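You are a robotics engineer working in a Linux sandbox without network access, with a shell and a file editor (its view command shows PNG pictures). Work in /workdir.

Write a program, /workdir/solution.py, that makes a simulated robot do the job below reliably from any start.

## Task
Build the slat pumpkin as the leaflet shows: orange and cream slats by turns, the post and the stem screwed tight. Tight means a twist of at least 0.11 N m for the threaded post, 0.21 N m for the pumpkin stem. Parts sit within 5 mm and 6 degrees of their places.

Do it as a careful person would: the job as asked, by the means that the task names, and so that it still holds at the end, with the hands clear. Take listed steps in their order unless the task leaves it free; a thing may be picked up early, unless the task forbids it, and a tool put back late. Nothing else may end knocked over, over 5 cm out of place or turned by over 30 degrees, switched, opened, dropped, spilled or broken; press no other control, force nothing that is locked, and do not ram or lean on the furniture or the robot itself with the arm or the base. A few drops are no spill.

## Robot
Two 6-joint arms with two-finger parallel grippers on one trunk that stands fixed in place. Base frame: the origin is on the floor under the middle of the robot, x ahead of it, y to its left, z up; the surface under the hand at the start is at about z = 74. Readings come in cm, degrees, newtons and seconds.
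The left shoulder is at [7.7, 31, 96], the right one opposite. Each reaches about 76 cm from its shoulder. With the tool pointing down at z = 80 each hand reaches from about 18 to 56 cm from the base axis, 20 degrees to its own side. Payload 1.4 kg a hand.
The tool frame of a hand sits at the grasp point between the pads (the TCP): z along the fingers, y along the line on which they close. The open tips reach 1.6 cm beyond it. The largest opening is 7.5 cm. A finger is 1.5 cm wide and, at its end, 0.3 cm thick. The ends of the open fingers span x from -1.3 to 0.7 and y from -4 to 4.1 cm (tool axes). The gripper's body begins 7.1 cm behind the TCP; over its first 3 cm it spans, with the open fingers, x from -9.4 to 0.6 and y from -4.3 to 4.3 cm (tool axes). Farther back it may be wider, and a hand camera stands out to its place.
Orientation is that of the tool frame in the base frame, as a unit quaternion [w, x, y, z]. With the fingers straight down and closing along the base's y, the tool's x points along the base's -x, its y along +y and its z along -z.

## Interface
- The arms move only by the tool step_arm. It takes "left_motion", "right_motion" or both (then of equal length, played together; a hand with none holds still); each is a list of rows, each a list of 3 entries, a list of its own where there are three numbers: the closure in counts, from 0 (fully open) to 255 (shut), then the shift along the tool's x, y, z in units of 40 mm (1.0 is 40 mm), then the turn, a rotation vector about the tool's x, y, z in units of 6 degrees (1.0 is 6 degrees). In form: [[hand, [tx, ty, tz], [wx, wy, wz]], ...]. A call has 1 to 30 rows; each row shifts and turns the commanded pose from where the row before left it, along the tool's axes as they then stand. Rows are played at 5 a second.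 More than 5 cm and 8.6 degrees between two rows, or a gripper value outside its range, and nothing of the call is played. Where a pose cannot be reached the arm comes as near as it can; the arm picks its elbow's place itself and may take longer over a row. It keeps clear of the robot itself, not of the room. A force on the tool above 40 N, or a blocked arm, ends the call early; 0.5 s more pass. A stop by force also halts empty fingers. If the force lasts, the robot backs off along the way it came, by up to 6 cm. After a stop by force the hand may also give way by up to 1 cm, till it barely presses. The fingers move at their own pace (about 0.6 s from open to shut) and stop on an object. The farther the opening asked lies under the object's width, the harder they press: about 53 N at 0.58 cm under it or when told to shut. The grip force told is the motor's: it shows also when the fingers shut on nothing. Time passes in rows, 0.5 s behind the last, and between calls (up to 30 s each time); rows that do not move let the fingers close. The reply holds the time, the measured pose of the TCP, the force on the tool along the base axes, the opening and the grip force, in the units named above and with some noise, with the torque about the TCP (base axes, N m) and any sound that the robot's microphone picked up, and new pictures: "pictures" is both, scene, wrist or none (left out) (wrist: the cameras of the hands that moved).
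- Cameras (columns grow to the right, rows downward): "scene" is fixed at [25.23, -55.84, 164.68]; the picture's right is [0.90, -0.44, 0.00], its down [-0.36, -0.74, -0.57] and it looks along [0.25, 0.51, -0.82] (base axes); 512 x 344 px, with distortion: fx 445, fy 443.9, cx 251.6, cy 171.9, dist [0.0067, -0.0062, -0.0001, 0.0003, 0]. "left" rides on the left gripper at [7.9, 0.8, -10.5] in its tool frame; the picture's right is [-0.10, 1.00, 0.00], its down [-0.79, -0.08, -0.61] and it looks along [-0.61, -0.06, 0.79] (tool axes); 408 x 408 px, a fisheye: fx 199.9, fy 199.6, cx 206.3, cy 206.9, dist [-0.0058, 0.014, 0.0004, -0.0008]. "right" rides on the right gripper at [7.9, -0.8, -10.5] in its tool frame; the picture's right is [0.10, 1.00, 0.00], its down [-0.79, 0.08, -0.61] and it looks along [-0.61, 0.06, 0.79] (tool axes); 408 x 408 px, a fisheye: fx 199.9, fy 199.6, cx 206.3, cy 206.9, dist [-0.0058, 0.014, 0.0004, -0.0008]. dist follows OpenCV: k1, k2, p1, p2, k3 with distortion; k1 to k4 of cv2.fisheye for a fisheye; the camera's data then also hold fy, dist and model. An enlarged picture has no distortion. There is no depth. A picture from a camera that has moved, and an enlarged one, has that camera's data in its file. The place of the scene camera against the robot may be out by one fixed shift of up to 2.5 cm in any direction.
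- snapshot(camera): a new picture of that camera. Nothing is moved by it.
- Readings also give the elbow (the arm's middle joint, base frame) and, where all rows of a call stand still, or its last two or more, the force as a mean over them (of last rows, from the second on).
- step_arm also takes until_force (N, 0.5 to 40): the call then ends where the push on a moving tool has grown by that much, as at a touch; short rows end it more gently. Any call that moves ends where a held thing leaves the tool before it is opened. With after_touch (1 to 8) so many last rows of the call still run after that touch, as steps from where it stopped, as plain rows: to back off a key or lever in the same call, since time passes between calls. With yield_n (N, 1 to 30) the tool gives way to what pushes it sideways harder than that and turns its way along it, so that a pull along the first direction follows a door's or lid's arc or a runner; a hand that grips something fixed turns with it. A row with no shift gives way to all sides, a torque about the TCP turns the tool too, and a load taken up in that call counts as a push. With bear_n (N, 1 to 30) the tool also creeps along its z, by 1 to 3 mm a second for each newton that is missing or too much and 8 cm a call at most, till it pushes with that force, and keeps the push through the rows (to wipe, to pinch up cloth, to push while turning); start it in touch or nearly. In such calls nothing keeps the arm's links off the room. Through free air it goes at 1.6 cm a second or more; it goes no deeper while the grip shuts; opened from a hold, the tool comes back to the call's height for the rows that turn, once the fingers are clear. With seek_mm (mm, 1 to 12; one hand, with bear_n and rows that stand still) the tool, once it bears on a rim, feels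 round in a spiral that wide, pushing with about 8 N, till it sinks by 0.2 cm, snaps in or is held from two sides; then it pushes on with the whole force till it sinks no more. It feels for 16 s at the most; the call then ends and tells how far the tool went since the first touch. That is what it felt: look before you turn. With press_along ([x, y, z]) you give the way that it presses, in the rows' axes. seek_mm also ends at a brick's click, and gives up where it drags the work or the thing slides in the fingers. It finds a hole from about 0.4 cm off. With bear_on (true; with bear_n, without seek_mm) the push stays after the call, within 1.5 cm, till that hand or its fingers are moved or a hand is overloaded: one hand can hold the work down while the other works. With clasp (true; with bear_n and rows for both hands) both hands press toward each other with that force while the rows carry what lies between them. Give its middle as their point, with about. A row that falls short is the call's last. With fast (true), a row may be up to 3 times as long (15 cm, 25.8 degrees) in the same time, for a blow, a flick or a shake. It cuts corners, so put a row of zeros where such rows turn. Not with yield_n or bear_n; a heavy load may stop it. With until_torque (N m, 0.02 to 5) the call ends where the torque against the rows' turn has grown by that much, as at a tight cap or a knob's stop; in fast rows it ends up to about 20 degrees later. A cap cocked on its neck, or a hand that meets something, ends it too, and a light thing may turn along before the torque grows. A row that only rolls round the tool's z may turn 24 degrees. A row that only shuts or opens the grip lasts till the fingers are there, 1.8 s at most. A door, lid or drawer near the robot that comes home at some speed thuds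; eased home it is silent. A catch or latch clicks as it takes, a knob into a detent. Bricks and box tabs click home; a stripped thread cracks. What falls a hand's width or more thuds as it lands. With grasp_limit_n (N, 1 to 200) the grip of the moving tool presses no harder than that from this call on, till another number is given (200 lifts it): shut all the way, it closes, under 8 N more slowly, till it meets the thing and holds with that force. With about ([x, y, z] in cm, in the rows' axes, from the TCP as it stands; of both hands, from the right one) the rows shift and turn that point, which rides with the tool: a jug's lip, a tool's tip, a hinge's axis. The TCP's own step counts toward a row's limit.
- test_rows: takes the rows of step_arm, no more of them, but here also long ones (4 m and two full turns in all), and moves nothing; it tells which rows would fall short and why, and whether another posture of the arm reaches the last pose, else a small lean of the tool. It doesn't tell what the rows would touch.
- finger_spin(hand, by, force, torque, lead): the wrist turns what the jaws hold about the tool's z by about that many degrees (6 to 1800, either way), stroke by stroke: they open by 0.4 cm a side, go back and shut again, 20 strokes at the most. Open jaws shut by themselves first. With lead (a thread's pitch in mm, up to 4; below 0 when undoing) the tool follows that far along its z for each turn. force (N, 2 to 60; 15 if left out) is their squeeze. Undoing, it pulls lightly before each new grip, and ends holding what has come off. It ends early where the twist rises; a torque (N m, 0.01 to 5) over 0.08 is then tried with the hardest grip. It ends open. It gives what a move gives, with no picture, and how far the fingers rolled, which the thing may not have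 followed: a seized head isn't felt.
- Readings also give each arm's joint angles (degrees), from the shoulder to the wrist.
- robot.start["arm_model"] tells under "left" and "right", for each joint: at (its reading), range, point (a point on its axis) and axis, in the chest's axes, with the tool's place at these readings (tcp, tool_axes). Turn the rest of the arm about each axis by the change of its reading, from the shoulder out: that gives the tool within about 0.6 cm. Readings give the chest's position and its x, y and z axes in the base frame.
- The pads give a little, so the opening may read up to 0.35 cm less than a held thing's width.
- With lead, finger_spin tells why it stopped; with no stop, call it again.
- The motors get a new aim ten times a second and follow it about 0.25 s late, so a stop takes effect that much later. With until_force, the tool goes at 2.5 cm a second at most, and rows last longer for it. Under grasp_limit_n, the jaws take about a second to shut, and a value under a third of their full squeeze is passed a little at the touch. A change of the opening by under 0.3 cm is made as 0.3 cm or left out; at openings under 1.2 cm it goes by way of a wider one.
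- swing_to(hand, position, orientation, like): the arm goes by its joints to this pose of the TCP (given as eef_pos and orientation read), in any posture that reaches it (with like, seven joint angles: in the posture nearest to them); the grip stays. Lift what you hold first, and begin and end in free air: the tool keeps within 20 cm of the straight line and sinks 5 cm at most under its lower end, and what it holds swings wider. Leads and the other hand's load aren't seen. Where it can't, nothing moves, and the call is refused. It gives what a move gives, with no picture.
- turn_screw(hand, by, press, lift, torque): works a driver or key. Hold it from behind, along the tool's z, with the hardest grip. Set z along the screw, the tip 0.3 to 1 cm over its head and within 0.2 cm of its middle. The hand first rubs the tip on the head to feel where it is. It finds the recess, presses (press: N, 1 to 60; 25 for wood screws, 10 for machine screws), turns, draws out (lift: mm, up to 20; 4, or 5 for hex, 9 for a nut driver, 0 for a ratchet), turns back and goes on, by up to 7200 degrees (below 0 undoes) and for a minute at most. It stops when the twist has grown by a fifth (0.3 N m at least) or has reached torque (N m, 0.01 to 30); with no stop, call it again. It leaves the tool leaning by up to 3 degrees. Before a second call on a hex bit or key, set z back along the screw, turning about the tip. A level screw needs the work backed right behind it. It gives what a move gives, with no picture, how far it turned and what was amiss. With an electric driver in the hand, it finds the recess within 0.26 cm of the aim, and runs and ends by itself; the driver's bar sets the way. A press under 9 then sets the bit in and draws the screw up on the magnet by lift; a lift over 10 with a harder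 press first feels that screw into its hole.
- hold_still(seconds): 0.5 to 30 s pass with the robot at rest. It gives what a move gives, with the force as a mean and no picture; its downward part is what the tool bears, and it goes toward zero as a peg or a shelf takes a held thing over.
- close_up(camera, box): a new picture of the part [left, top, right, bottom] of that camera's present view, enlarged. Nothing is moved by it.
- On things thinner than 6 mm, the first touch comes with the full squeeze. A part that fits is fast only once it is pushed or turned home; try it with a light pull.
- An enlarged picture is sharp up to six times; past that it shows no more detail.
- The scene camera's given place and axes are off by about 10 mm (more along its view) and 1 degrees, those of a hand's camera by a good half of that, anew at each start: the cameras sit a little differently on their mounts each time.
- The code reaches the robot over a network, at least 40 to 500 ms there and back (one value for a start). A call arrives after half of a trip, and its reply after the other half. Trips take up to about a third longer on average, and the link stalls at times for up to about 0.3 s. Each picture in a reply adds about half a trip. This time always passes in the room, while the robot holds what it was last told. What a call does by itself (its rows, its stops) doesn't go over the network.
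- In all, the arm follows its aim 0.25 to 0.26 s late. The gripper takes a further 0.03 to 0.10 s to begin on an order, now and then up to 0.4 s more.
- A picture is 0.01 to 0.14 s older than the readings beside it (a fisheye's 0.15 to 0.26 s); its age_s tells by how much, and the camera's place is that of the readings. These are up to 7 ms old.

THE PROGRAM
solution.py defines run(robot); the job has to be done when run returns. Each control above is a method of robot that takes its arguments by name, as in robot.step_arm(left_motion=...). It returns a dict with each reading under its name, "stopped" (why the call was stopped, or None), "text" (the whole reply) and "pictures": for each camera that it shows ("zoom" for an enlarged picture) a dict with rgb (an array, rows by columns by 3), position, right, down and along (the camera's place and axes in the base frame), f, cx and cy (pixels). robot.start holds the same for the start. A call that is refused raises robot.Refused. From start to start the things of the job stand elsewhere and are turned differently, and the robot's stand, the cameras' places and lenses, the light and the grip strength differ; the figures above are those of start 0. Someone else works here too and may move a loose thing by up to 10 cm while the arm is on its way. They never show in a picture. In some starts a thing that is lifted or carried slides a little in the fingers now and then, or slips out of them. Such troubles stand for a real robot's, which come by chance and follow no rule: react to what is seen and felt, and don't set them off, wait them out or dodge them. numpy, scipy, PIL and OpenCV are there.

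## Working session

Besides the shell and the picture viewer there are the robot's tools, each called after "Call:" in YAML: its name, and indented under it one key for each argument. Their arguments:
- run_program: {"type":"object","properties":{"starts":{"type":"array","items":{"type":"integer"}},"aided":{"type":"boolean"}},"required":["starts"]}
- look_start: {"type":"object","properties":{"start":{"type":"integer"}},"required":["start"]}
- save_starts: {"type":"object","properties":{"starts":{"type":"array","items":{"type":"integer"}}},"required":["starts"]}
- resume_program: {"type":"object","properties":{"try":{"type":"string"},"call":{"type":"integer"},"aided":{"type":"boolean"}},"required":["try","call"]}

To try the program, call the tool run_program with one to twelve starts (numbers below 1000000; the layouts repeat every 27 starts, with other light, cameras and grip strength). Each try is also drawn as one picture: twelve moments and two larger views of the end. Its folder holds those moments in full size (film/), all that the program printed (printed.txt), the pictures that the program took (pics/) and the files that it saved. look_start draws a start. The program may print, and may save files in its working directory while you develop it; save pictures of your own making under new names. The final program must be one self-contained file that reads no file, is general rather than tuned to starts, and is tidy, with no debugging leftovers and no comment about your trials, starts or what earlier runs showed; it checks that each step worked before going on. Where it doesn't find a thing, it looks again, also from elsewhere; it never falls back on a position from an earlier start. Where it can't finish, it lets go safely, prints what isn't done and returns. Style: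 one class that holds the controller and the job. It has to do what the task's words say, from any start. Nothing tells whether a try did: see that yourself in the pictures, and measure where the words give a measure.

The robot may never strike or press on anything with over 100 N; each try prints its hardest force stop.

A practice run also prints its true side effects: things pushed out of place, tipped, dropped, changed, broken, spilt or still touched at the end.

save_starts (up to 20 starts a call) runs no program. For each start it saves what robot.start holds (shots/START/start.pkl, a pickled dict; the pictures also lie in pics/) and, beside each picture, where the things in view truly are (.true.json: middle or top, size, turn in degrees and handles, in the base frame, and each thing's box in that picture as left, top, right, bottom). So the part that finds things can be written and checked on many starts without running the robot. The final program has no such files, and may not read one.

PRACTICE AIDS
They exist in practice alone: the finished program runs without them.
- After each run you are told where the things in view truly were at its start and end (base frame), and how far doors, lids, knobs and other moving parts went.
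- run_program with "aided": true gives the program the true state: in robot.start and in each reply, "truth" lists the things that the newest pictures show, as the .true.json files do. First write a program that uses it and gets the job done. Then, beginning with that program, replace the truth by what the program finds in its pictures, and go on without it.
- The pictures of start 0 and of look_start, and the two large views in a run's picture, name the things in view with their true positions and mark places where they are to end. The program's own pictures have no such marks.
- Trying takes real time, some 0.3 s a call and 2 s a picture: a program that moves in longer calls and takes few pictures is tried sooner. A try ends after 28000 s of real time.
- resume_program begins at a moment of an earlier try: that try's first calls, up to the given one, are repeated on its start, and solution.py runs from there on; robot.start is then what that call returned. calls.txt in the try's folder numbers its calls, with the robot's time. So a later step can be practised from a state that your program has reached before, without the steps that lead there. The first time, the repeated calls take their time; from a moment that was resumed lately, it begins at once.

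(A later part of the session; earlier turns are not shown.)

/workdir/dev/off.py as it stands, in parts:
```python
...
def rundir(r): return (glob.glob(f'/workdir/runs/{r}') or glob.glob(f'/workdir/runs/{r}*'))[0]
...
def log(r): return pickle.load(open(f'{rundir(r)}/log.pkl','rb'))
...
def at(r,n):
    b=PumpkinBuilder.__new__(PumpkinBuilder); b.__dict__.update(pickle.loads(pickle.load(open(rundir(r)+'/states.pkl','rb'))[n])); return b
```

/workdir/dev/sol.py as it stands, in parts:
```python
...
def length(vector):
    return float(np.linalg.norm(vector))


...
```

```bash
cd /workdir/dev && cat e_slats.py f_job.py z_dev.py; cat o.sh off.py t40.py t43.py t44.py
```

```text
    # ---- Steps 3 and 4: the slats ----

    def survey_rack(self, arm):
        """Finds the five slats in the rack on this hand's side."""
        for y, height in ((24, 101), (17, 99), (31, 103)):
            middle = np.array([48.0, y * arm.side, RACK_TOP])
            self.travel(arm, self.within_reach(arm, self.viewing_pose(arm, middle + [2, 0, 5], 0, 25, height)))
            view = self.close_up(arm, [middle + [x, y, z] for x in (-6, 10) for y in (-17, 17) for z in (0, 13)], 0)
            poses = poses_about(upright(middle), 9, 20.5, step=RACK_PITCH / 16)
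            scores = outline_scores(view, SLAT_EDGES, poses, 0.13).reshape(-1, 161)
            rows = sum(scores[:, 16 * k:16 * k + 97] for k in range(5)) / 5
            row, column = np.unravel_index(rows.argmax(), rows.shape)
            found = poses.reshape(-1, 161, 4, 4)[row, column:column + 65:16]
            if rows.max() > 0.35 and scores[row, column:column + 65:16].min() > 0.2:
                return [SimpleNamespace(arm=arm, pose=pose, redness=slat_redness(view, pose)) for pose in found]
        raise RuntimeError(f'the {arm.name} rack of slats was not found')

    def survey_racks(self):
        """Finds all ten slats; the five redder ones are the orange ones."""
        self.racked = self.survey_rack(self.right) + self.survey_rack(self.left)
        for rank, slat in enumerate(sorted(self.racked, key=lambda slat: slat.redness)):
            slat.colour = 'cream' if rank < 5 else 'orange'

    def slot_pose(self, slot, disc=None):
        """The pose of a slat that sits in this slot."""
        return (self.disc if disc is None else disc) @ upright([0, 0, 0], 36 * slot)

    def pick_slat(self, slat):
        """Lifts a slat out of its rack. Gives its pose in the tool's frame, or None if the fingers are empty."""
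        arm, planned = slat.arm, inverse(tool_pose(SLAT_GRIP, 0, SLAT_PITCH))
        arm.closure = closure_for(2.8)
        self.travel(arm, shifted(slat.pose @ inverse(planned), [-2, 0, 8]))
        view = self.close_up(arm, carry(slat.pose, SLAT_EDGES[:, 0]), 20)
        poses = poses_about(slat.pose, 1.6, 1.6)
        guess = poses[outline_scores(view, SLAT_EDGES, poses, 0.1).argmax()]
        pose, share, _ = fit_outline(view, SLAT_EDGES, guess, [0.5, 0.5, 0.15, 0.5, 0.3, 2], pivot=(5, 0, 0))
        if share < 0.4:
            return None
        grip = pose @ inverse(planned)
        self.glide(arm, shifted(grip, 5.5 * UP), rest=0)
        self.land(arm, shifted(grip, 2.5 * UP), grip, pace=0.7)
        self.set_fingers(arm, 0)
        held = inverse(self.hand(arm)) @ pose
        held = frame(held[:3, 3] * [1, 0, 1], turn(gap(planned, held)[3:] * [0, 1, 0]) @ planned[:3, :3])
        lifted = shifted(self.hand(arm), 3 * UP)
        self.glide(arm, lifted, pace=0.7, rest=0)
        if not self.holds(arm):
            self.set_fingers(arm, 2.8)
            return None
        self.load = moved_edges(held, SLAT_EDGES)
        self.glide(arm, shifted(lifted, [-9, 0, CLEAR + 11.5 - lifted[2, 3]]), pace=2.5, rest=0)
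        return held

    def sight_held_slat(self, view, arm, held):
        """Measures, by the foot of its inner edge, how the slat has turned in the fingers."""
        hand = self.hand(arm)
        leans = np.arange(-10, 10.1, 0.4)
        poses = [hand @ held @ frame(SLAT_GRIP, turn([0, lean, 0])) @ frame(-SLAT_GRIP) for lean in leans]
        guess = poses[(outline_scores(view, SLAT_FOOT_EDGES, poses, 0.06) - 0.005 * np.abs(leans)).argmax()]
        pose, share, _ = fit_outline(view, SLAT_FOOT_EDGES, guess, [0.1, 0.15, 0.02, 0.6, 0.8, 0.2],
                                     (0.2, 0.12, 0.08), pivot=SLAT_GRIP)
        return inverse(hand) @ pose if share > 0.4 else held

    @staticmethod
    def slat_over(seat, held, out, aside, up, lean=10.0, tilt=0.0):
        """The tool's pose that has the tab's outer end so far from where it enters the slot."""
        corner = frame([TAB_CORNER[0] + out, aside, up], turn([tilt, lean, 0]))
        return seat @ corner @ frame(-TAB_CORNER) @ inverse(held)

    def insert_slat(self, arm, seat, held, side):
        """Sets the tab's lowest corner down beside the slot, slides it in and presses the slat home."""
        tip = carry(held, TAB_CORNER)

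        def at(out, aside, up, lean=10.0, tilt=6.0):
            return self.slat_over(seat, held, out, side * aside, up, lean, -side * tilt)

        def tip_now():
            return (carry(inverse(seat) @ self.hand(arm), tip) - [TAB_CORNER[0], 0, 0]) * [1, side, 1]

        def lead(out, aside, down):
            return self.push_lead(arm, tip, seat[:3, :3] @ [out, side * aside, -down])

        wanted, aimed = np.array([-0.12, -0.2, 0.0]), np.array([-0.12, -0.2, 0.0])
        self.land(arm, at(-0.12, -0.2, 1.5), at(-0.12, -0.2, 0.45))
        aimed += (wanted + 0.45 * UP - tip_now()) * [0.8, 0.8, 0]
        for _ in range(4):
            self.peck(arm, at(*aimed), 1.2, 0.4)
            landed = tip_now()
            if (np.abs(landed - wanted) < [0.15, 0.15, 0.25]).all() or landed[2] < -0.3 and abs(landed[1]) < 0.15:
                break
            aimed += 0.9 * (wanted - landed) * [1, 1, 0] + max(0, landed[2] - 0.1) * UP
            wanted[2] = aimed[2]
        resting = arm.aim.copy()
        for force in np.arange(1.2, 4.1, 0.55):
            self.ease(arm, resting + lead(0.3 * force, force, 0.5), 2)
            slid = tip_now()[1] - 0.16 * force
            if slid > 1.2:
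                return False
            if slid > max(-0.05, landed[1] + 0.1) or tip_now()[2] < landed[2] - 0.2:
                break
        out, level = tip_now()[0], max(landed[2], wanted[2] - 0.15)
        self.ease(arm, resting + lead(1.8, 0.8, 2.0), 3)
        self.glide(arm, at(out, slid, level - 0.2, 9, 0), start=at(out, slid, level), lead=lead(1.3, 0.4, 2))
        self.glide(arm, at(0, slid, level - 0.5, 3, 0), at(0, slid, level - 1.3, 0, 0), pace=0.25,
                   start=at(out, slid, level - 0.2, 9, 0), lead=lead(0.7, 0, 2.5))
        self.ease(arm, arm.aim + lead(-0.7, 0, 1.5), 2)
        return tip_now()[2] < level - 0.85

    def set_slat(self, arm, held, slot):
        """Carries the held slat to its slot and seats it there."""
        def beside(up):
            return self.slat_over(self.slot_pose(slot), held, 3.0, 0, up)

        self.travel(arm, self.within_reach(arm, beside(CLEAR - DISC_TOP)))
        view = self.close_up(arm, circle(self.disc[:3, 3], DISC_RADIUS + 2), 4)
        cover(view, carry(self.hand(arm) @ held, SLAT_EDGES[:, 0]))
        self.sight_work(view, 2.0)
        side = 1 if wrap(heading(self.slot_pose(slot)[:3, 0]) - self.facing(arm, self.disc[:3, 3])) > 0 else -1
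        for attempt in range(8):
            if not self.holds(arm):
                raise RuntimeError('a slat slipped out')
            self.glide(arm, beside(1.5), pace=2.0, rest=2)
            view = self.close_up(arm, carry(self.slot_pose(slot), [[x, y, 0] for x in (0, 9) for y in (-5, 5)]), 2)
            held = self.sight_held_slat(view, arm, held)
            cover(view, carry(self.hand(arm) @ held, SLAT_EDGES[:, 0]))
            seat = self.slot_pose(slot, self.sight_work(view, 1.6))
            if self.insert_slat(arm, seat, held, side if attempt % 3 < 2 else -side):
                self.release(arm, 1.9)
                self.lift(arm, 4.5)
                return
            self.ease(arm, arm.motors, 2)
            self.lift(arm, DISC_TOP + 1.4 - carry(self.hand(arm) @ held, TAB_CORNER)[2], pace=0.6)
        raise RuntimeError('a slat did not go into its slot')

    def fit_slats(self, colour):
        """Sets the five slats of this colour into every other slot."""
        slots = [slot for slot in LEFT_FIRST if slot % 2 == (colour == 'orange') and slot not in self.filled]
        slats = sorted((slat for slat in self.racked if slat.colour == colour),
                       key=lambda slat: (slat.arm is self.right, abs(slat.pose[1, 3])))
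        jobs = sorted(zip(slots, slats), key=lambda job: job[1].arm is not self.busy)
        for slot, slat in jobs:
            for _ in range(3):
                held = self.pick_slat(slat)
                if held is not None:
                    break
            else:
                raise RuntimeError(f'one of the {colour} slats could not be picked up')
            self.racked = [other for other in self.racked if other is not slat]
            self.set_slat(slat.arm, held, slot)
            self.filled[slot] = colour

    # ---- The whole job ----

    def let_go(self):
        """Sets down whatever is held, beside the pumpkin, and parks the hand."""
        arm = self.busy
        if arm is None:
            return
        if self.load is not None and self.holds(arm):
            self.lift(arm, 3)
            pitch = np.degrees(np.arccos(-self.hand(arm)[2, 2]))
            spot = tool_pose([34, 24 * arm.side, TABLE], 0, pitch)
            self.travel(arm, shifted(spot, (self.hang(spot) + 2) * UP))
            self.lift(arm, -2.3, pace=0.4)
        self.release(arm, min(7.5, self.width(arm) + 1.5))
        self.lift(arm, 5)
        self.park(arm)

    def steps(self):
        return [('the disc', self.place_disc), ('the post', self.fit_post),
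                ('the orange slats', lambda: self.fit_slats('orange')),
                ('the cream slats', lambda: self.fit_slats('cream')),
                ('the leaf cap', self.fit_cap), ('the stem', self.fit_stem)]

    def build(self):
        steps = self.steps()
        try:
            while steps:
                steps[0][1]()
                steps.pop(0)
            print('The pumpkin is built.')
        except (RuntimeError, self.robot.Refused) as trouble:
            print(f'Stopped: {trouble}. Not done: {", ".join(name for name, _ in steps)}.')
        self.let_go()


import sys, pickle, os, traceback, time
np.set_printoptions(precision=2, suppress=True, linewidth=170)
class Dev(PumpkinBuilder):
    def __init__(self, robot, state=None):
        self.log=[]; self.truth={}; self.out=open('out.txt','w',buffering=1); self.ncall=0
        if state:
            if isinstance(state,tuple): self.__dict__.update(pickle.loads(pickle.load(open(f'/workdir/runs/{state[0]}/states.pkl','rb'))[state[1]]))
            else: self.__dict__.update(pickle.load(open(state,'rb')))
            self.robot=robot
            if 'left_eef_pos' in robot.start: self.reading=robot.start
        else: super().__init__(robot)
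        for k,v in dict(load=None,cap_set=False,busy=None,post_set=False,racked=[],filled={},watch=None).items(): self.__dict__.setdefault(k,v)
        for a in (self.left,self.right): a.lens.rgb=np.zeros((408,408,0))
        self.states={}
        self.note_truth(robot.start)
    def say(self,*a): print('[%d %.0f]'%(self.ncall,self.reading['time']),*a,file=self.out)
    def note_truth(self,r):
        if r.get('truth'):
            self.things=r['truth']
            for t in r['truth']: self.truth[t['name']]=t
    def call(self, control, **kw):
        r=super().call(control,**kw); self.ncall+=1; self.note_truth(r)
        e={k:v for k,v in r.items() if k!='pictures'}
        pics={c:dict(p,rgb=cv2.imencode('.png',p['rgb'])[1].tobytes()) for c,p in (r.get('pictures') or {}).items()}
        self.log.append(dict(n=self.ncall,control=control,kw=kw,reply=e,pics=pics,disc=self.disc,
            arms={a.name:dict(motors=a.motors.copy(),aim=a.aim.copy(),way=a.way.copy(),hand=self.hand(a),camera=self.camera(a),mount=a.mount) for a in (self.left,self.right)}))
        for l in r['text'].split('\n'):
            k=l.split(':')[0]
            if not (k=='time' or k.startswith(('left_','right_','chest')) or 'joints allow' in l or 'cx and cy of its own' in l or l.startswith('truth') or not l.strip()): self.say('   >',l[:300])
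        if control!='step_arm': self.keep()
        return r
    def play(self,*a,**k):
        r=super().play(*a,**k); self.keep()
        if self.watch:
            arm=a[0]; seat,held,pt,ref=self.watch; S=inverse(seat)@self.hand(arm)@held; tip=carry(held,pt)
            A=np.array([self.push_lead(arm,tip,seat[:3,k]) for k in range(3)]).T
            F=np.linalg.lstsq(A/FRICTION[:,None],(arm.aim-arm.motors)/FRICTION,rcond=None)[0]
            self.say('   .',carry(S,pt)-ref,turn_vector(S).round(1),'F',F.round(1))
        return r
    def insert_slat(self,arm,seat,held,side):
        self.watch=(seat,held,TAB_CORNER,[4.85,0,0]); r=super().insert_slat(arm,seat,held,side); self.watch=None
        self.say('INSERT',side,r); return r
    def sight_held_slat(self,view,arm,held):
        h=super().sight_held_slat(view,arm,held); D=inverse(held)@h; self.say('held',h is not held,'tab',carry(D,TAB_CORNER)-TAB_CORNER,turn_vector(D)); self.log[-1]['fit2']=(SLAT_FOOT_EDGES,self.hand(arm)@h); return h
    def sight_slots(self,view,*a):
        p=super().sight_slots(view,*a); self.log[-1]['fit']=('slots',p); self.log[-1]['hidden']=np.packbits(view.hidden)
        self.say('disc',None if p is None else (p[:3,3],turn_vector(p))); return p
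    def sight_held(self,view,arm,part,held):
        h=super().sight_held(view,arm,part,held); D=inverse(held)@h; self.say('held',part.name,h is not held,D[:3,3],turn_vector(D)); self.log[-1]['fit2']=(part.edges,self.hand(arm)@h); return h
    def sight_top(self,view,*a):
        p=super().sight_top(view,*a); self.log[-1]['fit']=(moved_edges(CAP_SEAT,CAP_EDGES) if self.cap_set else np.vstack([SHOULDER_EDGES,STUD_EDGES]),p); self.log[-1]['hidden']=np.packbits(view.hidden)
        self.say('top',None if p is None else (carry(p,[0,0,STUD_TIP]),turn_vector(p))); return p
    def sight_part(self,arm,part,pose,doubt):
        p=super().sight_part(arm,part,pose,doubt); self.log[-1]['fit']=(part.shown,p); self.say('part',part.name,None if p is None else (p[:3,3],turn_vector(p))); return p
    def twist(self,arm,place,span,press):
        t=super().twist(arm,place,span,press); self.say('twist',round(span),press,np.array(t),'lag',round((abs(arm.aim[5]-arm.motors[5])-0.45)*0.175,2),self.disc[:2,3],'z',self.hand(arm)[2,3].round(2),'F',self.reading[arm.name+'_force'],'M',self.reading[arm.name+'_moment'],self.width(arm)); return t
    def set_on_stud(self,arm,part,held,yaw):
        self.pk=(part,held); h=super().set_on_stud(arm,part,held,yaw); self.pk=None; self.say('ONSTUD',part.name); return h
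    def peck(self,arm,pose,rise,sink):
        super().peck(arm,pose,rise,sink)
        if getattr(self,'pk',None): self.say('peck',carry(self.hand(arm),self.pk[1][:3,3]),'aimed',carry(pose,self.pk[1][:3,3]))
    def sight_mating(self,arm,part,held):
        h,seat=super().sight_mating(arm,part,held); P=self.hand(arm)@h
        if getattr(self,'pk',None): self.pk=(part,h)
        tr=''
        t=[v for k,v in self.truth.items() if part.name in k]; q=self.truth.get('slotted disc')
        if t and q: tr=('T',np.array(t[0]['centre'][:2])-q['centre'][:2],t[0]['tilt'],t[0]['foot_top_z'][0])
        self.say('mate miss',P[:3,3]-seat,'mid',(carry(P,[0,0,part.edges[:,0,2].max()/2])-seat)[:2],'lean',np.degrees(P[:2,2]),*tr); return h,seat
    def grip_part(self,part,pose,arm,yaw,pitch):
        h=super().grip_part(part,pose,arm,yaw,pitch); self.say('GRIP',part.name,arm.name,round(yaw),pitch,self.width(arm),None if h is None else carry(h,[0,0,part.grip])); return h
    def drag_disc(self,arm):
        r=super().drag_disc(arm); self.say('DRAG',r,self.disc[:3,3]); return r
    def sight_disc(self,arm,doubt):
        p=super().sight_disc(arm,doubt); self.log[-1]['fit']=('slots',p); self.say('sd',arm.name,None if p is None else p[:3,3]); return p
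    def pick_slat(self,slat):
        h=super().pick_slat(slat); self.say('PICKED',slat.arm.name,slat.colour,round(slat.redness,2),slat.pose[:3,3],self.width(slat.arm),None if h is None else carry(h,SLAT_GRIP)); return h
    def set_slat(self,arm,held,slot):
        self.say('SLOT',slot,arm.name); self.held=held; self.keep(); super().set_slat(arm,held,slot)
    def light(self):
        d={k:v for k,v in self.__dict__.items() if k not in('robot','log','out','states')}
        d['reading']={k:v for k,v in self.reading.items() if k!='pictures'}
        return pickle.dumps(d)
    def keep(self): self.states[self.ncall]=self.light()
    def show(self,arm,tag=''):
        H=self.hand(arm); r=self.reading; n=arm.name
        self.say(tag,n,'p',H[:3,3],'q-aim',arm.motors-arm.aim,'F',r[n+'_force'],'M',r[n+'_moment'],'w',r[n+'_width'],r[n+'_finger_force'])
    def tell(self,*names,cam='scene'):
        self.call('snapshot',camera=cam)
        for t in self.things:
            if any(n in t['name'] for n in names): self.say('   T',t['name'],t['centre'],t['yaw'],t['tilt'],t['foot_top_z'],{k:v for k,v in t.items() if k not in('name','centre','yaw','tilt','foot_top_z','size','box')})
    def checkpoint(self,tag):
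        self.keep(); open(f'state_{tag}.pkl','wb').write(self.light()); self.say('CHECKPOINT',tag,'call',self.ncall)
    def finish(self): pickle.dump(self.log,open('log.pkl','wb')); pickle.dump(self.states,open('states.pkl','wb'))
def devrun(robot,f,state=None):
    d=Dev(robot,state)
    try: f(d)
    except Exception: d.say(traceback.format_exc()); print('EXC',traceback.format_exc()[-300:])
    finally: d.finish()
#!/bin/bash
cat /workdir/runs/$1*/out.txt | grep -v 'taken\|True$' | sed 's/\] \[/][/g; s/  */ /g; s/\[ /[/g; s/ \]/]/g; s/array//g; s/np.float64//g' | cut -c1-${2:-200}
import sys,glob,pickle
from sol import *
from PIL import Image
np.set_printoptions(precision=2, suppress=True, linewidth=170)
def rundir(r): return (glob.glob(f'/workdir/runs/{r}') or glob.glob(f'/workdir/runs/{r}*'))[0]
def state(r,tag):
    b=PumpkinBuilder.__new__(PumpkinBuilder); b.__dict__.update(pickle.load(open(f'{rundir(r)}/state_{tag}.pkl','rb'))); return b
def log(r): return pickle.load(open(f'{rundir(r)}/log.pkl','rb'))
def pic(e):
    c,p=list(e['pics'].items())[0]; p=dict(p,rgb=cv2.imdecode(np.frombuffer(p['rgb'],np.uint8),1)); cam=e['kw'].get('camera',c)
    return make_view(p,e['arms'][cam]['camera'] if cam!='scene' else None)
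def mont(ims,out='/workdir/m1.png',cols=4,labels=None,scale=1):
    sys.path.insert(0,'/workdir'); from mont import mont as m
    m([np.clip(i,0,255).astype(np.uint8) for i in ims],out,cols,scale,[str(l) for l in labels] if labels is not None else None)
def sheet(r,ns=None,out='/workdir/m1.png',cols=4,scale=1):
    L=[e for e in log(r) if e['pics'] and (ns is None or e['n'] in ns)]
    mont([pic(e).rgb for e in L],out,cols,[e['n'] for e in L],scale)
def draw(im,view,pts,col=(0,255,0),k=1):
    for u in project(view,pts): cv2.circle(im,(int(round((u[0]+.5)*k-.5)),int(round((u[1]+.5)*k-.5))),0 if k==1 else 1,col,-1)
    return im
def overlay(view,edges,pose,col=(0,255,0),im=None):
    im=np.clip(view.rgb,0,255).astype(np.uint8).copy() if im is None else im
    o=edges[on_outline(edges,carry(inverse(pose),view.pose[:3,3]))]; px=project(view,carry(pose,o[:,0])); px=px[in_sight(view,px)]
    for u in px: cv2.circle(im,(int(round(u[0])),int(round(u[1]))),1,col,-1)
    return im
def fits(r,ns=None,cols=5,scale=0.7,gain=1.0,out='/workdir/m1.png'):
    ims=[];lab=[]
    for e in log(r):
        if not e['pics'] or e['control']!='close_up' or (ns is not None and e['n'] not in ns): continue
        v=pic(e); im=np.clip(v.rgb*gain,0,255).astype(np.uint8)
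        if 'hidden' in e:
            v.hidden=np.unpackbits(e['hidden'])[:v.hidden.size].reshape(v.hidden.shape)
            cv2.drawContours(im,cv2.findContours(v.hidden,cv2.RETR_LIST,cv2.CHAIN_APPROX_NONE)[0],-1,(0,120,255),1)
        if 'fit' in e and e['fit'][1] is not None:
            k,p=e['fit']; E={'slat':SLAT_EDGES,'slots':np.vstack([slot_edges(range(10)),DISC_EDGES])}[k] if isinstance(k,str) else k
            overlay(v,E,p,im=im)
        if 'fit2' in e: v.hidden[:]=0; overlay(v,*e['fit2'],col=(0,255,255),im=im)
        ims.append(im); lab.append(e['n'])
    mont(ims,out,cols,lab,scale)
def at(r,n):
    b=PumpkinBuilder.__new__(PumpkinBuilder); b.__dict__.update(pickle.loads(pickle.load(open(rundir(r)+'/states.pkl','rb'))[n])); return b
from off import *
import sys
r=sys.argv[1]; a,b=int(sys.argv[2]),int(sys.argv[3]); n=sys.argv[4]; names=sys.argv[5:] or ['post','disc']
for e in log(r):
    if a<=e['n']<=b and 'time' in e['reply']:
        R=e['reply']; H=e['arms'][n]['hand']
        t=' '.join(f"{x['name'][-4:]} {x['centre']} y{x['yaw']} t{x['tilt']} {x['foot_top_z'][0]}" for x in R.get('truth') or [] if any(k in x['name'] for k in names))
        print(e['n'],len(e['kw'].get(n+'_motion',[])),H[:3,3],'yaw',round(heading(H[:3,2]-H[:3,0])),'p',round(np.degrees(np.arccos(-H[2,2]))),'w',R[n+'_width'],'F',R[n+'_force'],'Mz',R[n+'_moment'][2],R['stopped'] or '',t)
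from off import *
import sys
ims=[];lab=[]
for r in sys.argv[1:]:
    L=log(r); S=pickle.load(open(rundir(r)+'/states.pkl','rb'))
    slots=[int(l.split()[0][1:]) for l in open(rundir(r)+'/out.txt') if 'SLOT' in l]
    for n0 in slots:
        b=at(r,n0); held=b.held; arm=b.busy
        es=[e for e in L if e['n']>n0 and e['control']=='close_up'][:2]
        for e in es:
            v=pic(e); hand=e['arms'][arm.name]['hand']
            b.hand=lambda a,hand=hand:hand
            h=b.sight_held_slat(v,arm,held); D=inverse(held)@h
            im=np.clip(v.rgb*1.3,0,255).astype(np.uint8)
            c=project(v,carry(hand@held,[1.12,0,0])); sc=v.focal[0]/length(carry(hand@held,[1.12,0,0])-v.pose[:3,3])
            for u in project(v,carry(hand@h,[[1.12,-0.55,0],[1.12,0.55,0]])): cv2.circle(im,(int(round(u[0])),int(round(u[1]))),2,(0,255,255),-1)
            k=int(sc*1.5); crop=cv2.getRectSubPix(im,(2*k,2*k),(float(c[0]),float(c[1])))
            ims.append(cv2.resize(crop,(124,124))); lab.append('%d %.2f'%(e['n'],(carry(D,TAB_CORNER)-TAB_CORNER)[0]))
mont(ims,cols=10,labels=lab)
from off import *
import sys
# motion of whatever is held, in the tool frame, from the truth
def trace(r,verbose=False):
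    L=log(r); prev={}
    for e in L:
        R=e['reply']
        if 'time' not in R or not R.get('truth'): continue
        for n in ('left','right'):
            H=e['arms'][n]['hand']
            if R[n+'_finger_force']<5: prev.pop(n,None); continue
            c=[(length(np.array(t['centre'])-H[:3,3]),i) for i,t in enumerate(R['truth'])]
            loc=[(carry(inverse(H),t['centre']),t) for t in R['truth']]
            loc=[(p,t) for p,t in loc if abs(p[1])<0.9 and length(p)<7.5]
            if not loc: 
                if n in prev: print(r,e['n'],n,'GONE',prev.pop(n)[1]['name'],R[n+'_width'])
                continue
            p,t=min(loc,key=lambda x:abs(x[0][1])+0.2*length(x[0]))
            if n in prev and prev[n][1]['name']==t['name']:
                d=p-prev[n][0]
                if length(d[[0,2]])>0.33: print(r,e['n'],n,t['name'],'moved in tool',d,'tilt',prev[n][1]['tilt'],t['tilt'],'z',H[2,3].round(1),'rows',len(e['kw'].get(n+'_motion',[])))
            prev[n]=(p,t)
for r in sys.argv[1:]: trace(r)
```

```bash
cd /workdir/dev && ls ../runs | tail -12; ./o.sh 030_start8 170 | awk -F'[][ ]' '$2>=320 && $2<=365'
```

```text
027_start3
028_start0
028_start1
028_start13
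028_start21
029_start0
029_start1
029_start13
029_start21
030_start2
030_start5
030_start8
[323 541] PICKED left orange 1.34 [45.18 39.12 76.] 0.53 [0.14 0. 0.06]
[323 541] SLOT 1 left
[325 545] disc (([31.59, 0.76, 76.25]), ([0.24, -0.04, 14.39]))
[327 548] held True tab [-0.18 -0.02 0.02][-0.06 0.9 0.]
[327 548] disc (([31.58, 0.43, 76.25]), ([0.09, -0.09, 14.29]))
[328 550] . [-0.07 -0.13 1.41][-5.4 10.2 0.5] F [0.1 -0.7 -1.7]
[329 552] . [-0.02 -0.17 0.56][-6. 9.8 -0.] F [-0.3 -0.7 -4.4]
[330 552] . [-0.28 -0.27 1.43][-6.3 10. 0.2] F [-0. 0.4 2.7]
[331 554] . [-0.27 -0.21 0.21][-6.2 9.8 -0.5] F [-0.2 -1.1 -5.8]
[332 556] . [-0.21 -0.14 0.18][-6.3 9.7 -0.6] F [0.2 0.1 -5.9]
[333 557] . [-0.19 0. 0.16][-6. 9.7 -0.6] F [0.3 0.6 -6.]
[334 558] . [-0.15 0.16 0.14][-5.8 9.6 -0.6] F [0.4 1. -6.2]
[335 559] . [-0.12 0.26 0.12][-5.6 9.6 -0.8] F [0.6 1.5 -6.3]
[336 560] . [-0.09 0.39 0.11][-5.4 9.5 -0.8] F [0.7 2. -6.3]
[337 562] . [0.16 1.9 -0.63][-3.1 9.2 -0.7] F [0.8 2.4 -4.]
[337 562] INSERT 1 False
[341 566] held True tab [-0.02 -0.02 0.][-0.09 0.07 0.]
[341 566] disc (([30.29, 1.78, 76.27]), ([0.14, -0.08, 14.96]))
[342 568] . [0.02 -0.22 1.51][-6.4 9.6 -0.2] F [0.1 -0.1 0.2]
[343 569] . [-0.3 -0.23 0.38][-6.1 10.1 0.2] F [-0.3 -0.4 -2.2]
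[344 570] . [-0.08 -0.16 1.26][-5.9 10. -0.1] F [0.8 0.6 3.3]
[345 572] . [-0.25 -0.12 0.17][-5.9 10.4 -0.1] F [-0.7 -1.3 -6.2]
[346 573] . [-0.15 -0.04 0.15][-5.8 10.5 -0.2] F [-0.4 -0.2 -7.2]
[347 575] . [-0.12 0.51 -0.42][-4.6 10.4 -0.1] F [-0.1 0.6 -5.1]
[348 576] . [-0.04 0.37 -0.49][-4.9 10.3 -0.1] F [1.2 -0.2 -6.]
[349 577] . [0.6 0.83 -0.43][0.7 8. 0.6] F [1. 0.7 -0.3]
[350 580] . [0.55 0.48 -1.03][0.4 -0.4 0.7] F [1. -0.6 -5.7]
[351 582] . [0.53 0.5 -1.05][0.4 -0.4 0.7] F [0.3 -0.6 -7.2]
```

```bash
cd /workdir/dev && for s in 2 5 8; do echo == $s; ./o.sh 030_start$s 150 | grep 'SLOT\|INSERT\|held T\|held F' | sed 's/^\[[0-9]* [0-9]*\] //' | tr '\n' '|' | sed 's/SLOT/\nSLOT/g' | cut -c1-420; echo; done
```

```text
== 2

SLOT 5 left|held True tab [-0.08 -0. 0.01][0.04 0.43 0.01]|INSERT -1 False|held True tab [-0.02 -0.01 0.][-0.02 0.1 0.]|
SLOT 7 left|held True tab [0.01 -0.01 -0.][-0.07 -0.17 -0.]|
SLOT 1 left|held True tab [0.05 -0.06 -0.01][-0.09 -0.33 0.]|
SLOT 9 right|held True tab [-0.31 0.01 0.03][-0.01 1.54 -0.]|
SLOT 3 right|held True tab [-0.07 0.02 0.][0.05 0.2 -0.]|
SLOT 8 right|held True tab [-0.48 -0.03 0.05][-0.04 2.39 0.]|INSERT -1 False|held True tab [-0.38 -0.01 0.04][-0.01 1.92 0.]|INSERT -1 False|held True tab [-0.41 -0.01 0.04][0. 2.02 0.]|INSERT 1 False|held True tab [1.05 0.06 -0.04][0.09 -5.21 -0.]|
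SLOT 2 right|held True tab [-0.14 0.02 0.01][0.02 0.56 -0.01]|
SLOT 4 right|held True tab [-0.06 -0. 0.][0.03 0.15 0.]|
SLOT 6 left|held True tab [-0.18 0.01 0.02][0.04 0.88 -0.]|
SLOT 0 left|held True tab [-0.11 -0.01 0.01][0.02 0.48 -0.]|

== 5

SLOT 5 left|held True tab [-0.07 0.03 0.01][0.08 0.41 -0.]|
SLOT 7 left|held True tab [-0.02 -0.02 0.][-0.02 0.06 0.]|
SLOT 1 left|held True tab [0.07 -0. -0.01][-0.03 -0.37 -0.]|
SLOT 9 right|held True tab [0.07 0. -0.01][0.06 -0.39 0.]|
SLOT 3 right|held True tab [-0.07 -0.01 0.01][0.01 0.35 0.]|
SLOT 8 right|held True tab [0.01 0.03 -0.][0.07 -0.04 0.]|
SLOT 2 right|held True tab [0.06 0.02 -0.01][0.12 -0.36 0.01]|
SLOT 4 right|held True tab [0.66 -0.01 -0.03][-0.01 -3.24 -0.]|
SLOT 6 left|held True tab [-0.04 -0.01 0.][-0.02 0.14 0.]|
SLOT 0 left|held True tab [-0.21 -0.01 0.02][-0.04 0.93 0.]|

== 8

SLOT 5 left|held True tab [-0.09 -0.05 0.01][-0.15 0.46 0.01]|
SLOT 7 left|held True tab [-0.02 -0.03 0.][-0.11 0.09 0.]|
SLOT 1 left|held True tab [-0.18 -0.02 0.02][-0.06 0.9 0.]|INSERT 1 False|held True tab [-0.02 -0.02 0.][-0.09 0.07 0.]|
SLOT 9 right|held True tab [-0.22 0.01 0.02][0.04 1.09 0.]|
SLOT 3 right|held True tab [-0.13 0.01 0.01][0.06 0.54 0.]|
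SLOT 8 right|held True tab [-0.27 0.01 0.02][-0.06 1.26 0.]|INSERT -1 False|held True tab [0.46 -0.01 -0.03][-0.06 -2.32 -0.]|
SLOT 2 right|held True tab [-0.68 -0.01 0.07][-0.05 3.32 0.]|INSERT 1 False|held True tab [-0.02 0.01 0.][0.1 0.05 0.]|
SLOT 4 right|held True tab [-0.26 -0.01 0.02][0.02 0.95 0.01]|
SLOT 6 left|held True tab [-0.11 -0.02 0.01][-0.09 0.51 0.]|
SLOT 0 left|held True tab [-0.51 -0.09 0.05][-0.15 2.49 0.01]|INSERT 1 False|held True tab [-0.45 -0.01 0.04][0.02 2.13 0.]|INSERT 1 False|held True tab [1.99 -0.01 0.01][-0.04 -9.91 -0.]|
```

```bash
cd /workdir/dev && python3 t43.py 030_start2 030_start5 030_start8
```

```text
(no output)
```

View /workdir/m1.png

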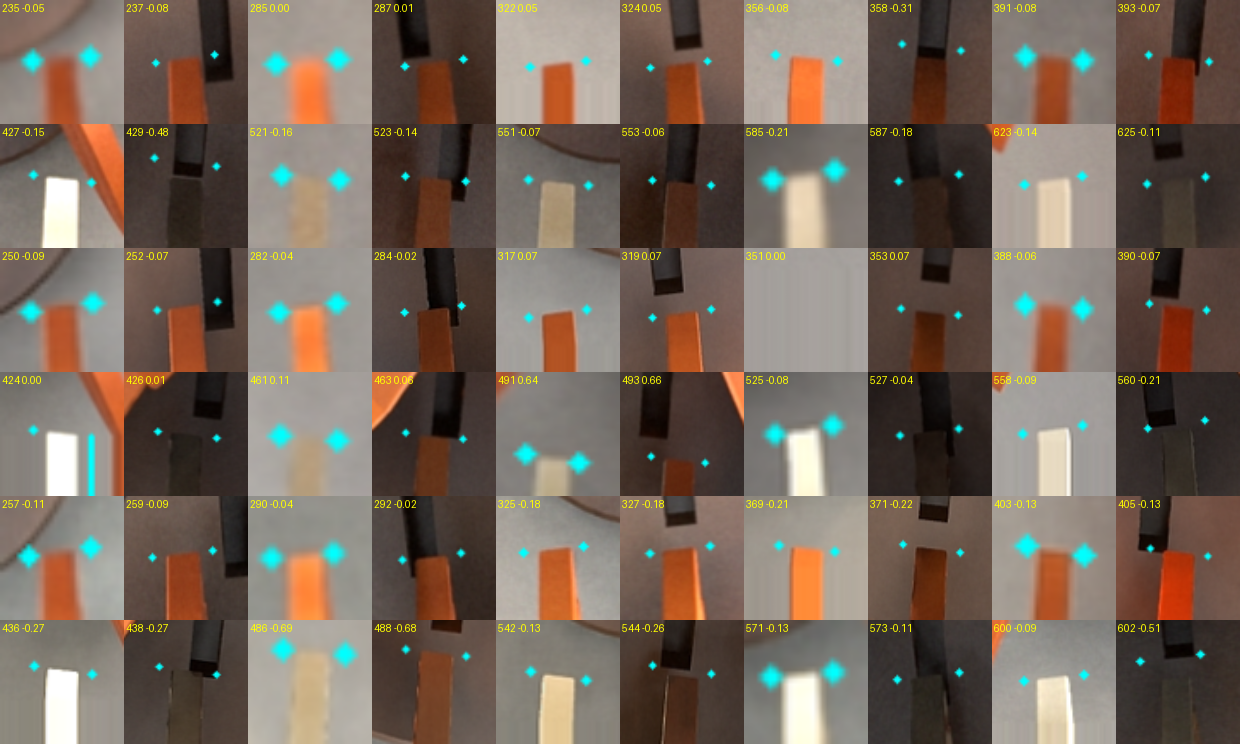

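```bash
cd /workdir/dev && ./o.sh 030_start8 130 | awk -F'[][ ]' '($2>=436 && $2<=460) || ($2>=486 && $2<=530)' | sed 's/^\[\([0-9]*\) [0-9]*\]/\1/'; python3 -c "
from off import *
b=at('030_start8',300); print(b.left.limits, b.left.offsets, b.right.offsets)"
```

```text
436 disc (([29.84, 2.6 , 76.29]), ([-0.2 , 0.06, 18.98]))
438 held True tab [-0.27 0.01 0.02][-0.06 1.26 0.]
438 disc (([29.66, 2.71, 76.32]), ([-0.05, 0.08, 19.03]))
439 . [-0. -0.13 1.32][5.5 9.9 -0.4] F [0.2 0.3 0.4]
440 . [-0.3 0.19 0.56][5.8 10.5 0.4] F [-0.6 1.2 -4.1]
441 . [-0.02 0.02 0.9][5.4 10. 0.5] F [1. -1.1 4.7]
442 . [0.03 0.36 0.17][6.3 10. 0.1] F [-0.6 2.3 -6.9]
443 . [-0.19 -0.08 1.03][5.5 10.3 0.1] F [0.3 -1. 4.1]
444 . [-0.13 0.3 0.11][6.3 10.1 0.2] F [-0.5 2. -6.3]
445 . [-0.24 0.12 0.07][6. 10.2 0.2] F [-0.1 0.9 -6.7]
446 . [-0.13 0.05 0.08][5.9 10.2 0.1] F [-0. 0.4 -7.]
447 . [-0.23 -0.14 0.][5.6 10.3 0.3] F [0.3 -0.1 -6.7]
448 . [-0.32 -0.27 -0.01][5.6 10.4 0.3] F [0.6 -0.8 -6.3]
449 . [-0.28 -0.36 -0.02][5.4 10.5 0.3] F [0.7 -1.2 -6.6]
450 . [-0.27 -0.47 -0.01][5.2 10.5 0.3] F [0.8 -1.7 -6.9]
451 . [0.03 -0.21 0.][5.7 9.9 0.1] F [1.2 1.3 -8.1]
452 . [0.11 -0.47 0.06][-1.2 8.7 0.4] F [0.7 -0.3 -3.3]
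453 . [0.14 -0.07 0.03][-0.3 0.2 0.7] F [1.2 1.4 -7.2]
454 . [0.06 -0.07 -0.01][-0.3 0.2 0.7] F [0.6 1.4 -8.7]
454 INSERT -1 False
458 held True tab [0.46 -0.01 -0.03][-0.06 -2.32 -0.]
458 disc (([29.67, 2.68, 76.33]), ([-0.03, 0.05, 19.04]))
459 . [0.05 0.29 1.59][5.7 10.2 0.3] F [-0.8 1. -1.9]
460 . [-0.04 0.18 0.44][6.1 10. -0.1] F [-0.3 1.1 -3.7]
486 disc (([29.84, 3.01, 76.57]), ([-0. , 0.02, 18.44]))
488 held True tab [-0.68 -0.01 0.07][-0.05 3.32 0.]
488 disc (([29.6 , 2.95, 76.56]), ([0.1 , 0.01, 18.66]))
489 . [-0.32 -0.28 1.21][-5.7 10.6 -0.1] F [0.2 -0.1 1.6]
490 . [-0.1 -0.01 0.48][-5.5 9.8 -0.4] F [0.3 0.1 0.3]
491 . [-0.09 -0.26 1.3][-6. 9.9 -0.2] F [-0.7 -0. 2.1]
492 . [0.17 -0.18 0.26][-5.9 9.2 0.] F [1. -1.2 -5.]
493 . [-0.64 -0.13 0.98][-6. 10.3 0.3] F [-1.1 0.5 4.1]
494 . [0.02 -0.13 0.23][-6. 9.1 0.] F [0.7 -1. -4.9]
495 . [0.18 0.12 0.22][-5.8 8.9 0.1] F [0.9 -0.1 -5.7]
496 . [0.27 0.23 0.21][-5.5 8.8 -0.] F [1. 0.4 -5.6]
497 . [0.36 0.31 0.2][-5.4 8.6 -0.] F [1.1 0.9 -5.5]
498 . [0.46 0.4 0.2][-5.2 8.5 -0.] F [1.2 1.3 -5.5]
499 . [0.53 0.49 0.2][-5.1 8.4 -0.1] F [1.4 1.7 -5.6]
500 . [0.63 0.64 0.19][-4.7 8.2 -0.] F [1.4 2.2 -5.4]
501 . [0.41 0.35 0.2][-5. 8.4 -0.2] F [2.1 -0.6 -6.5]
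502 . [1.88 0.79 0.23][1. 6.8 0.7] F [0. -0.1 -2.3]
503 . [1.71 0.68 0.25][0.7 -3.2 0.8] F [1.4 -1.5 -5.8]
504 . [1.65 0.74 0.2][0.8 -3.1 0.8] F [0.7 -1.5 -7.2]
504 INSERT 1 False
508 held True tab [-0.02 0.01 0.][0.1 0.05 0.]
508 disc (([29.6 , 2.93, 76.57]), ([0.07, 0.04, 18.63]))
509 . [-0.07 -0.17 1.52][-5.7 9.8 -0.2] F [-0. -0.3 0.9]
510 . [-0.08 -0.26 0.69][-6.2 9.7 -0.1] F [0.4 -1.1 -3.3]
511 . [-0.5 -0.02 0.9][-5.9 10.6 0.] F [-0.4 0.9 3.4]
512 . [0.04 -0. 0.23][-6. 9.4 0.3] F [1. -1.3 -5.5]
513 . [-0.4 -0.2 1.21][-6.1 10.3 0.2] F [-0.7 0.1 2.5]
514 . [-0.31 0. -0.17][-5.8 9.7 0.1] F [0.4 -0.6 -3.4]
515 . [-0.16 -0.4 1.47][-6.2 9.9 0.2] F [-0.5 -0.4 -0.7]
516 . [0.04 -0.33 0.24][-5.9 9.5 -0.1] F [0.9 -1. -5.]
517 . [-0.42 -0.45 1.34][-6.1 10.5 0.] F [-0.5 0.5 3.1]
518 . [-0.16 -0.24 0.23][-5.9 9.5 -0.2] F [0.8 -0.8 -4.4]
519 . [0.04 0.06 0.18][-5.7 9.4 -0.] F [1. 0. -5.3]
520 . [0.08 0.07 0.18][-5.7 9.3 -0.] F [1.1 0.6 -5.1]
521 . [0.12 0.46 0.15][-4.9 9.2 -0.1] F [1.3 0.8 -5.1]
522 . [0.07 0.31 0.12][-5.1 9.3 -0.] F [2.3 -0.5 -6.3]
523 . [0.05 0.28 0.13][0.2 8.9 0.3] F [1.1 0.5 -2.5]
524 . [0.01 0.05 -1.17][-0.4 0.2 0.2] F [1.2 0. -1.9]
525 . [-0.03 0.2 -1.21][-0.1 0.1 0.3] F [0.3 0. -3.1]
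[[-148.  -88.    2.  -88.    2. -118.]
 [ 173.  118.  175.   88.  178.  118.]] [-0.51  0.74 -0.78 -1.33  0.13 -2.13] [-0.45  0.02  0.89  5.68 -1.12  0.69]
```

```bash
cd /workdir/dev && cat > t46.py <<'EOF'
# table of insertions
from off import *
import sys,re
for r in sys.argv[1:]:
    L={e['n']:e for e in log(r)}; rows=[]
    def disc(n):
        t=[t for t in L[n]['reply'].get('truth') or [] if 'disc' in t['name']]
        return np.array(t[0]['centre'][:2]) if t else np.array([np.nan]*2)
    for l in open(rundir(r)+'/out.txt'):
        n=int(l.split()[0][1:]) if l[0]=='[' else 0
        if 'SLOT' in l: slot=l.split()[3:5]
        if '] held' in l and 'tab' in l: hd=float(re.findall(r'-?\d+\.\d*',l.split('tab')[1])[0])
        if '   . ' in l: rows.append((n,[float(x) for x in re.findall(r'-?\d+\.\d*',l.split('   . ')[1])]))
        if 'INSERT' in l:
            side=int(l.split()[3]); ok=l.split()[4]
            P=np.array([x[1] for x in rows]); P[:,1]*=side; ns=[x[0] for x in rows]
            up=[i for i in range(2,len(P)) if P[i,2]>0.7 and P[i,4]>7]
            k=up[-1]+1; full=abs(P[-1,4])<5; j=len(P)-5 if full else len(P)-1
            print(r[:3]+r[9:],n,slot[0],slot[1][0],'%2d'%side,'h%5.2f'%hd,'pecks',len(up),'land',P[k,:3],'steps',j-k,P[j,:3],'end',P[-1,:3],'disc %.1f'%length(disc(ns[-1])-disc(ns[0])),'' if ok=='True' else 'FAIL')
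            rows=[]
EOF
python3 t46.py 030_start2 030_start5 030_start8 | sed 's/  */ /g; s/\[ /[/g; s/ \]/]/g'
```

```text
0302 249 5 l -1 h-0.08 pecks 2 land [-0.17 -0.18 0.2] steps 6 [0.15 1.94 -0.59] end [0.15 1.94 -0.59] disc 1.3 FAIL
0302 268 5 l -1 h-0.02 pecks 2 land [-0.04 -0.21 0.18] steps 5 [-0.03 0.61 0.04] end [0.18 0.41 -1.24] disc 0.4 
0302 305 7 l -1 h 0.01 pecks 3 land [-0.19 -0.29 0.27] steps 6 [0.32 1.13 -0.14] end [0.6 0.95 -1.14] disc 1.0 
0302 338 1 l 1 h 0.05 pecks 1 land [-0.06 -0.33 0.22] steps 6 [0.04 0.56 0.07] end [-0.18 -0.22 -1.03] disc 0.0 
0302 374 9 r -1 h-0.31 pecks 2 land [-0.2 -0.2 0.16] steps 6 [-0.06 0.55 -0.03] end [0.27 0.27 -1.13] disc 0.5 
0302 409 3 r 1 h-0.07 pecks 2 land [-0.11 -0.26 0.14] steps 6 [0.04 1.1 -0.32] end [-0.04 0.71 -1.24] disc 0.5 
0302 443 8 r -1 h-0.48 pecks 1 land [-0.26 -0.23 0.25] steps 6 [-0.04 0.38 0.13] end [0.02 -0.21 0.13] disc 0.0 FAIL
0302 465 8 r -1 h-0.38 pecks 3 land [-0.2 -0.05 0.37] steps 6 [-0. 0.86 0.27] end [0.23 0.15 0.32] disc 0.0 FAIL
0302 486 8 r 1 h-0.41 pecks 3 land [-0.02 -0.29 0.37] steps 5 [0.11 0.53 0.34] end [0.08 0.29 0.32] disc 0.1 FAIL
0302 504 8 r -1 h 1.05 pecks 2 land [-0.25 -0.1 0.14] steps 4 [-0.12 0.86 -0.16] end [-0.05 0.43 -1.12] disc 0.3 
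0302 534 2 r 1 h-0.14 pecks 2 land [-0.02 -0.11 0.16] steps 1 [0.02 0.22 -0.09] end [-0.06 0.09 -1.24] disc 0.0 
0302 567 4 r 1 h-0.06 pecks 1 land [-0.23 -0.31 0.19] steps 6 [-0.07 1.35 -0.3] end [0.01 0.8 -1.21] disc 0.6 
0302 606 6 l -1 h-0.18 pecks 4 land [-0.22 -0.26 0.39] steps 5 [-0.08 0.6 0.27] end [-0.08 0.13 -1.06] disc 0.1 
0302 641 0 l 1 h-0.11 pecks 4 land [-0.12 -0.2 0.21] steps 2 [0.06 0.17 -0.25] end [-0.07 -0.08 -1.09] disc 0.1 
0305 265 5 l -1 h-0.07 pecks 1 land [-0.15 -0.14 0.18] steps 5 [0.03 1.33 -0.14] end [0.09 0.88 -1.21] disc 0.6 
0305 300 7 l -1 h-0.02 pecks 2 land [-0.18 -0.29 0.25] steps 6 [0.09 0.39 0.13] end [-0.02 0.07 -1.19] disc 0.1 
0305 333 1 l 1 h 0.07 pecks 1 land [-0.13 -0.28 0.12] steps 6 [0.08 1.56 -0.43] end [0.62 1.09 -1.15] disc 1.4 
0305 371 9 r -1 h 0.07 pecks 3 land [-0.03 -0.34 0.16] steps 6 [0.28 1.59 -0.47] end [0.68 1.48 -1.18] disc 1.6 
0305 406 3 r 1 h-0.07 pecks 2 land [-0.17 -0.28 0.27] steps 6 [-0.07 1.33 -0.23] end [0.02 0.85 -1.17] disc 0.7 
0305 444 8 r -1 h 0.01 pecks 3 land [-0.07 -0.25 0.24] steps 6 [0.23 0.42 0.13] end [-0.16 -0.07 -1.11] disc 0.0 
0305 474 2 r 1 h 0.06 pecks 2 land [-0.24 -0.17 -0.13] steps 1 [-0.02 0.06 -0.39] end [0.02 -0.03 -1.21] disc 0.0 
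0305 507 4 r 1 h 0.66 pecks 1 land [-0.04 -0.28 0.17] steps 6 [-0.2 0.52 0.07] end [0.22 0.75 -0.98] disc 0.6 
0305 541 6 l -1 h-0.04 pecks 1 land [-0.08 -0.21 0.2] steps 6 [0.02 0.94 -0.13] end [0.13 0.54 -1.24] disc 0.3 
0305 569 0 l 1 h-0.21 pecks 1 land [-0.1 -0.17 0.16] steps 1 [-0.19 0.01 -0.27] end [-0.18 -0.05 -1.1] disc 0.0 
0308 273 5 l -1 h-0.09 pecks 1 land [-0.05 -0.11 0.17] steps 6 [-0.02 0.77 -0.] end [0.1 0.39 -1.22] disc 0.2 
0308 308 7 l -1 h-0.02 pecks 3 land [0.01 -0.18 0.24] steps 4 [0.15 0.43 0.13] end [-0.04 0.05 -1.18] disc 0.0 
0308 337 1 l 1 h-0.18 pecks 1 land [-0.27 -0.21 0.21] steps 6 [0.16 1.9 -0.63] end [0.16 1.9 -0.63] disc 1.4 FAIL
0308 351 1 l 1 h-0.02 pecks 1 land [-0.25 -0.12 0.17] steps 2 [-0.12 0.51 -0.42] end [0.53 0.5 -1.05] disc 0.9 
0308 386 9 r -1 h-0.22 pecks 2 land [-0.1 -0.15 0.14] steps 5 [-0.32 0.56 0.] end [-0.14 0.2 -1.07] disc 0.0 
0308 418 3 r 1 h-0.13 pecks 3 land [-0.07 -0.05 0.08] steps 1 [0.04 0.2 -0.28] end [0.37 0.68 -1.26] disc 0.7 
0308 454 8 r -1 h-0.27 pecks 2 land [-0.13 -0.3 0.11] steps 6 [-0.27 0.47 -0.01] end [0.06 0.07 -0.01] disc 0.0 FAIL
0308 469 8 r -1 h 0.46 pecks 1 land [-0.17 -0.14 -0.09] steps 3 [-0.21 0.5 -0.22] end [0. 0.29 -1.34] disc 0.1 
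0308 504 2 r 1 h-0.68 pecks 2 land [0.02 -0.13 0.23] steps 6 [0.63 0.64 0.19] end [1.65 0.74 0.2] disc 0.0 FAIL
0308 525 2 r 1 h-0.02 pecks 4 land [-0.16 -0.24 0.23] steps 3 [0.12 0.46 0.15] end [-0.03 0.2 -1.21] disc 0.0 
0308 553 4 r 1 h-0.26 pecks 1 land [-0.14 -0.08 0.11] steps 1 [-0.08 0.25 -0.36] end [0.24 0.52 -1.24] disc 0.5 
0308 583 6 l -1 h-0.11 pecks 1 land [-0.05 -0.11 0.23] steps 2 [-0.03 0.29 -0.36] end [-0.03 0.22 -1.19] disc 0.1 
0308 615 0 l 1 h-0.51 pecks 3 land [-0.08 -0.14 0.54] steps 1 [0.04 0.2 0.34] end [1.06 0.32 0.35] disc 0.0 FAIL
0308 635 0 l 1 h-0.45 pecks 12 land [0.8 -0.13 0.78] steps -3 [0.19 0.49 0.72] end [0.73 -0.13 0.75] disc 0.0 FAIL
0308 657 0 l -1 h 1.99 pecks 4 land [0.03 -0.15 0.44] steps 4 [0.12 0.51 0.08] end [0.46 0.1 -0.83] disc 0.0 
```

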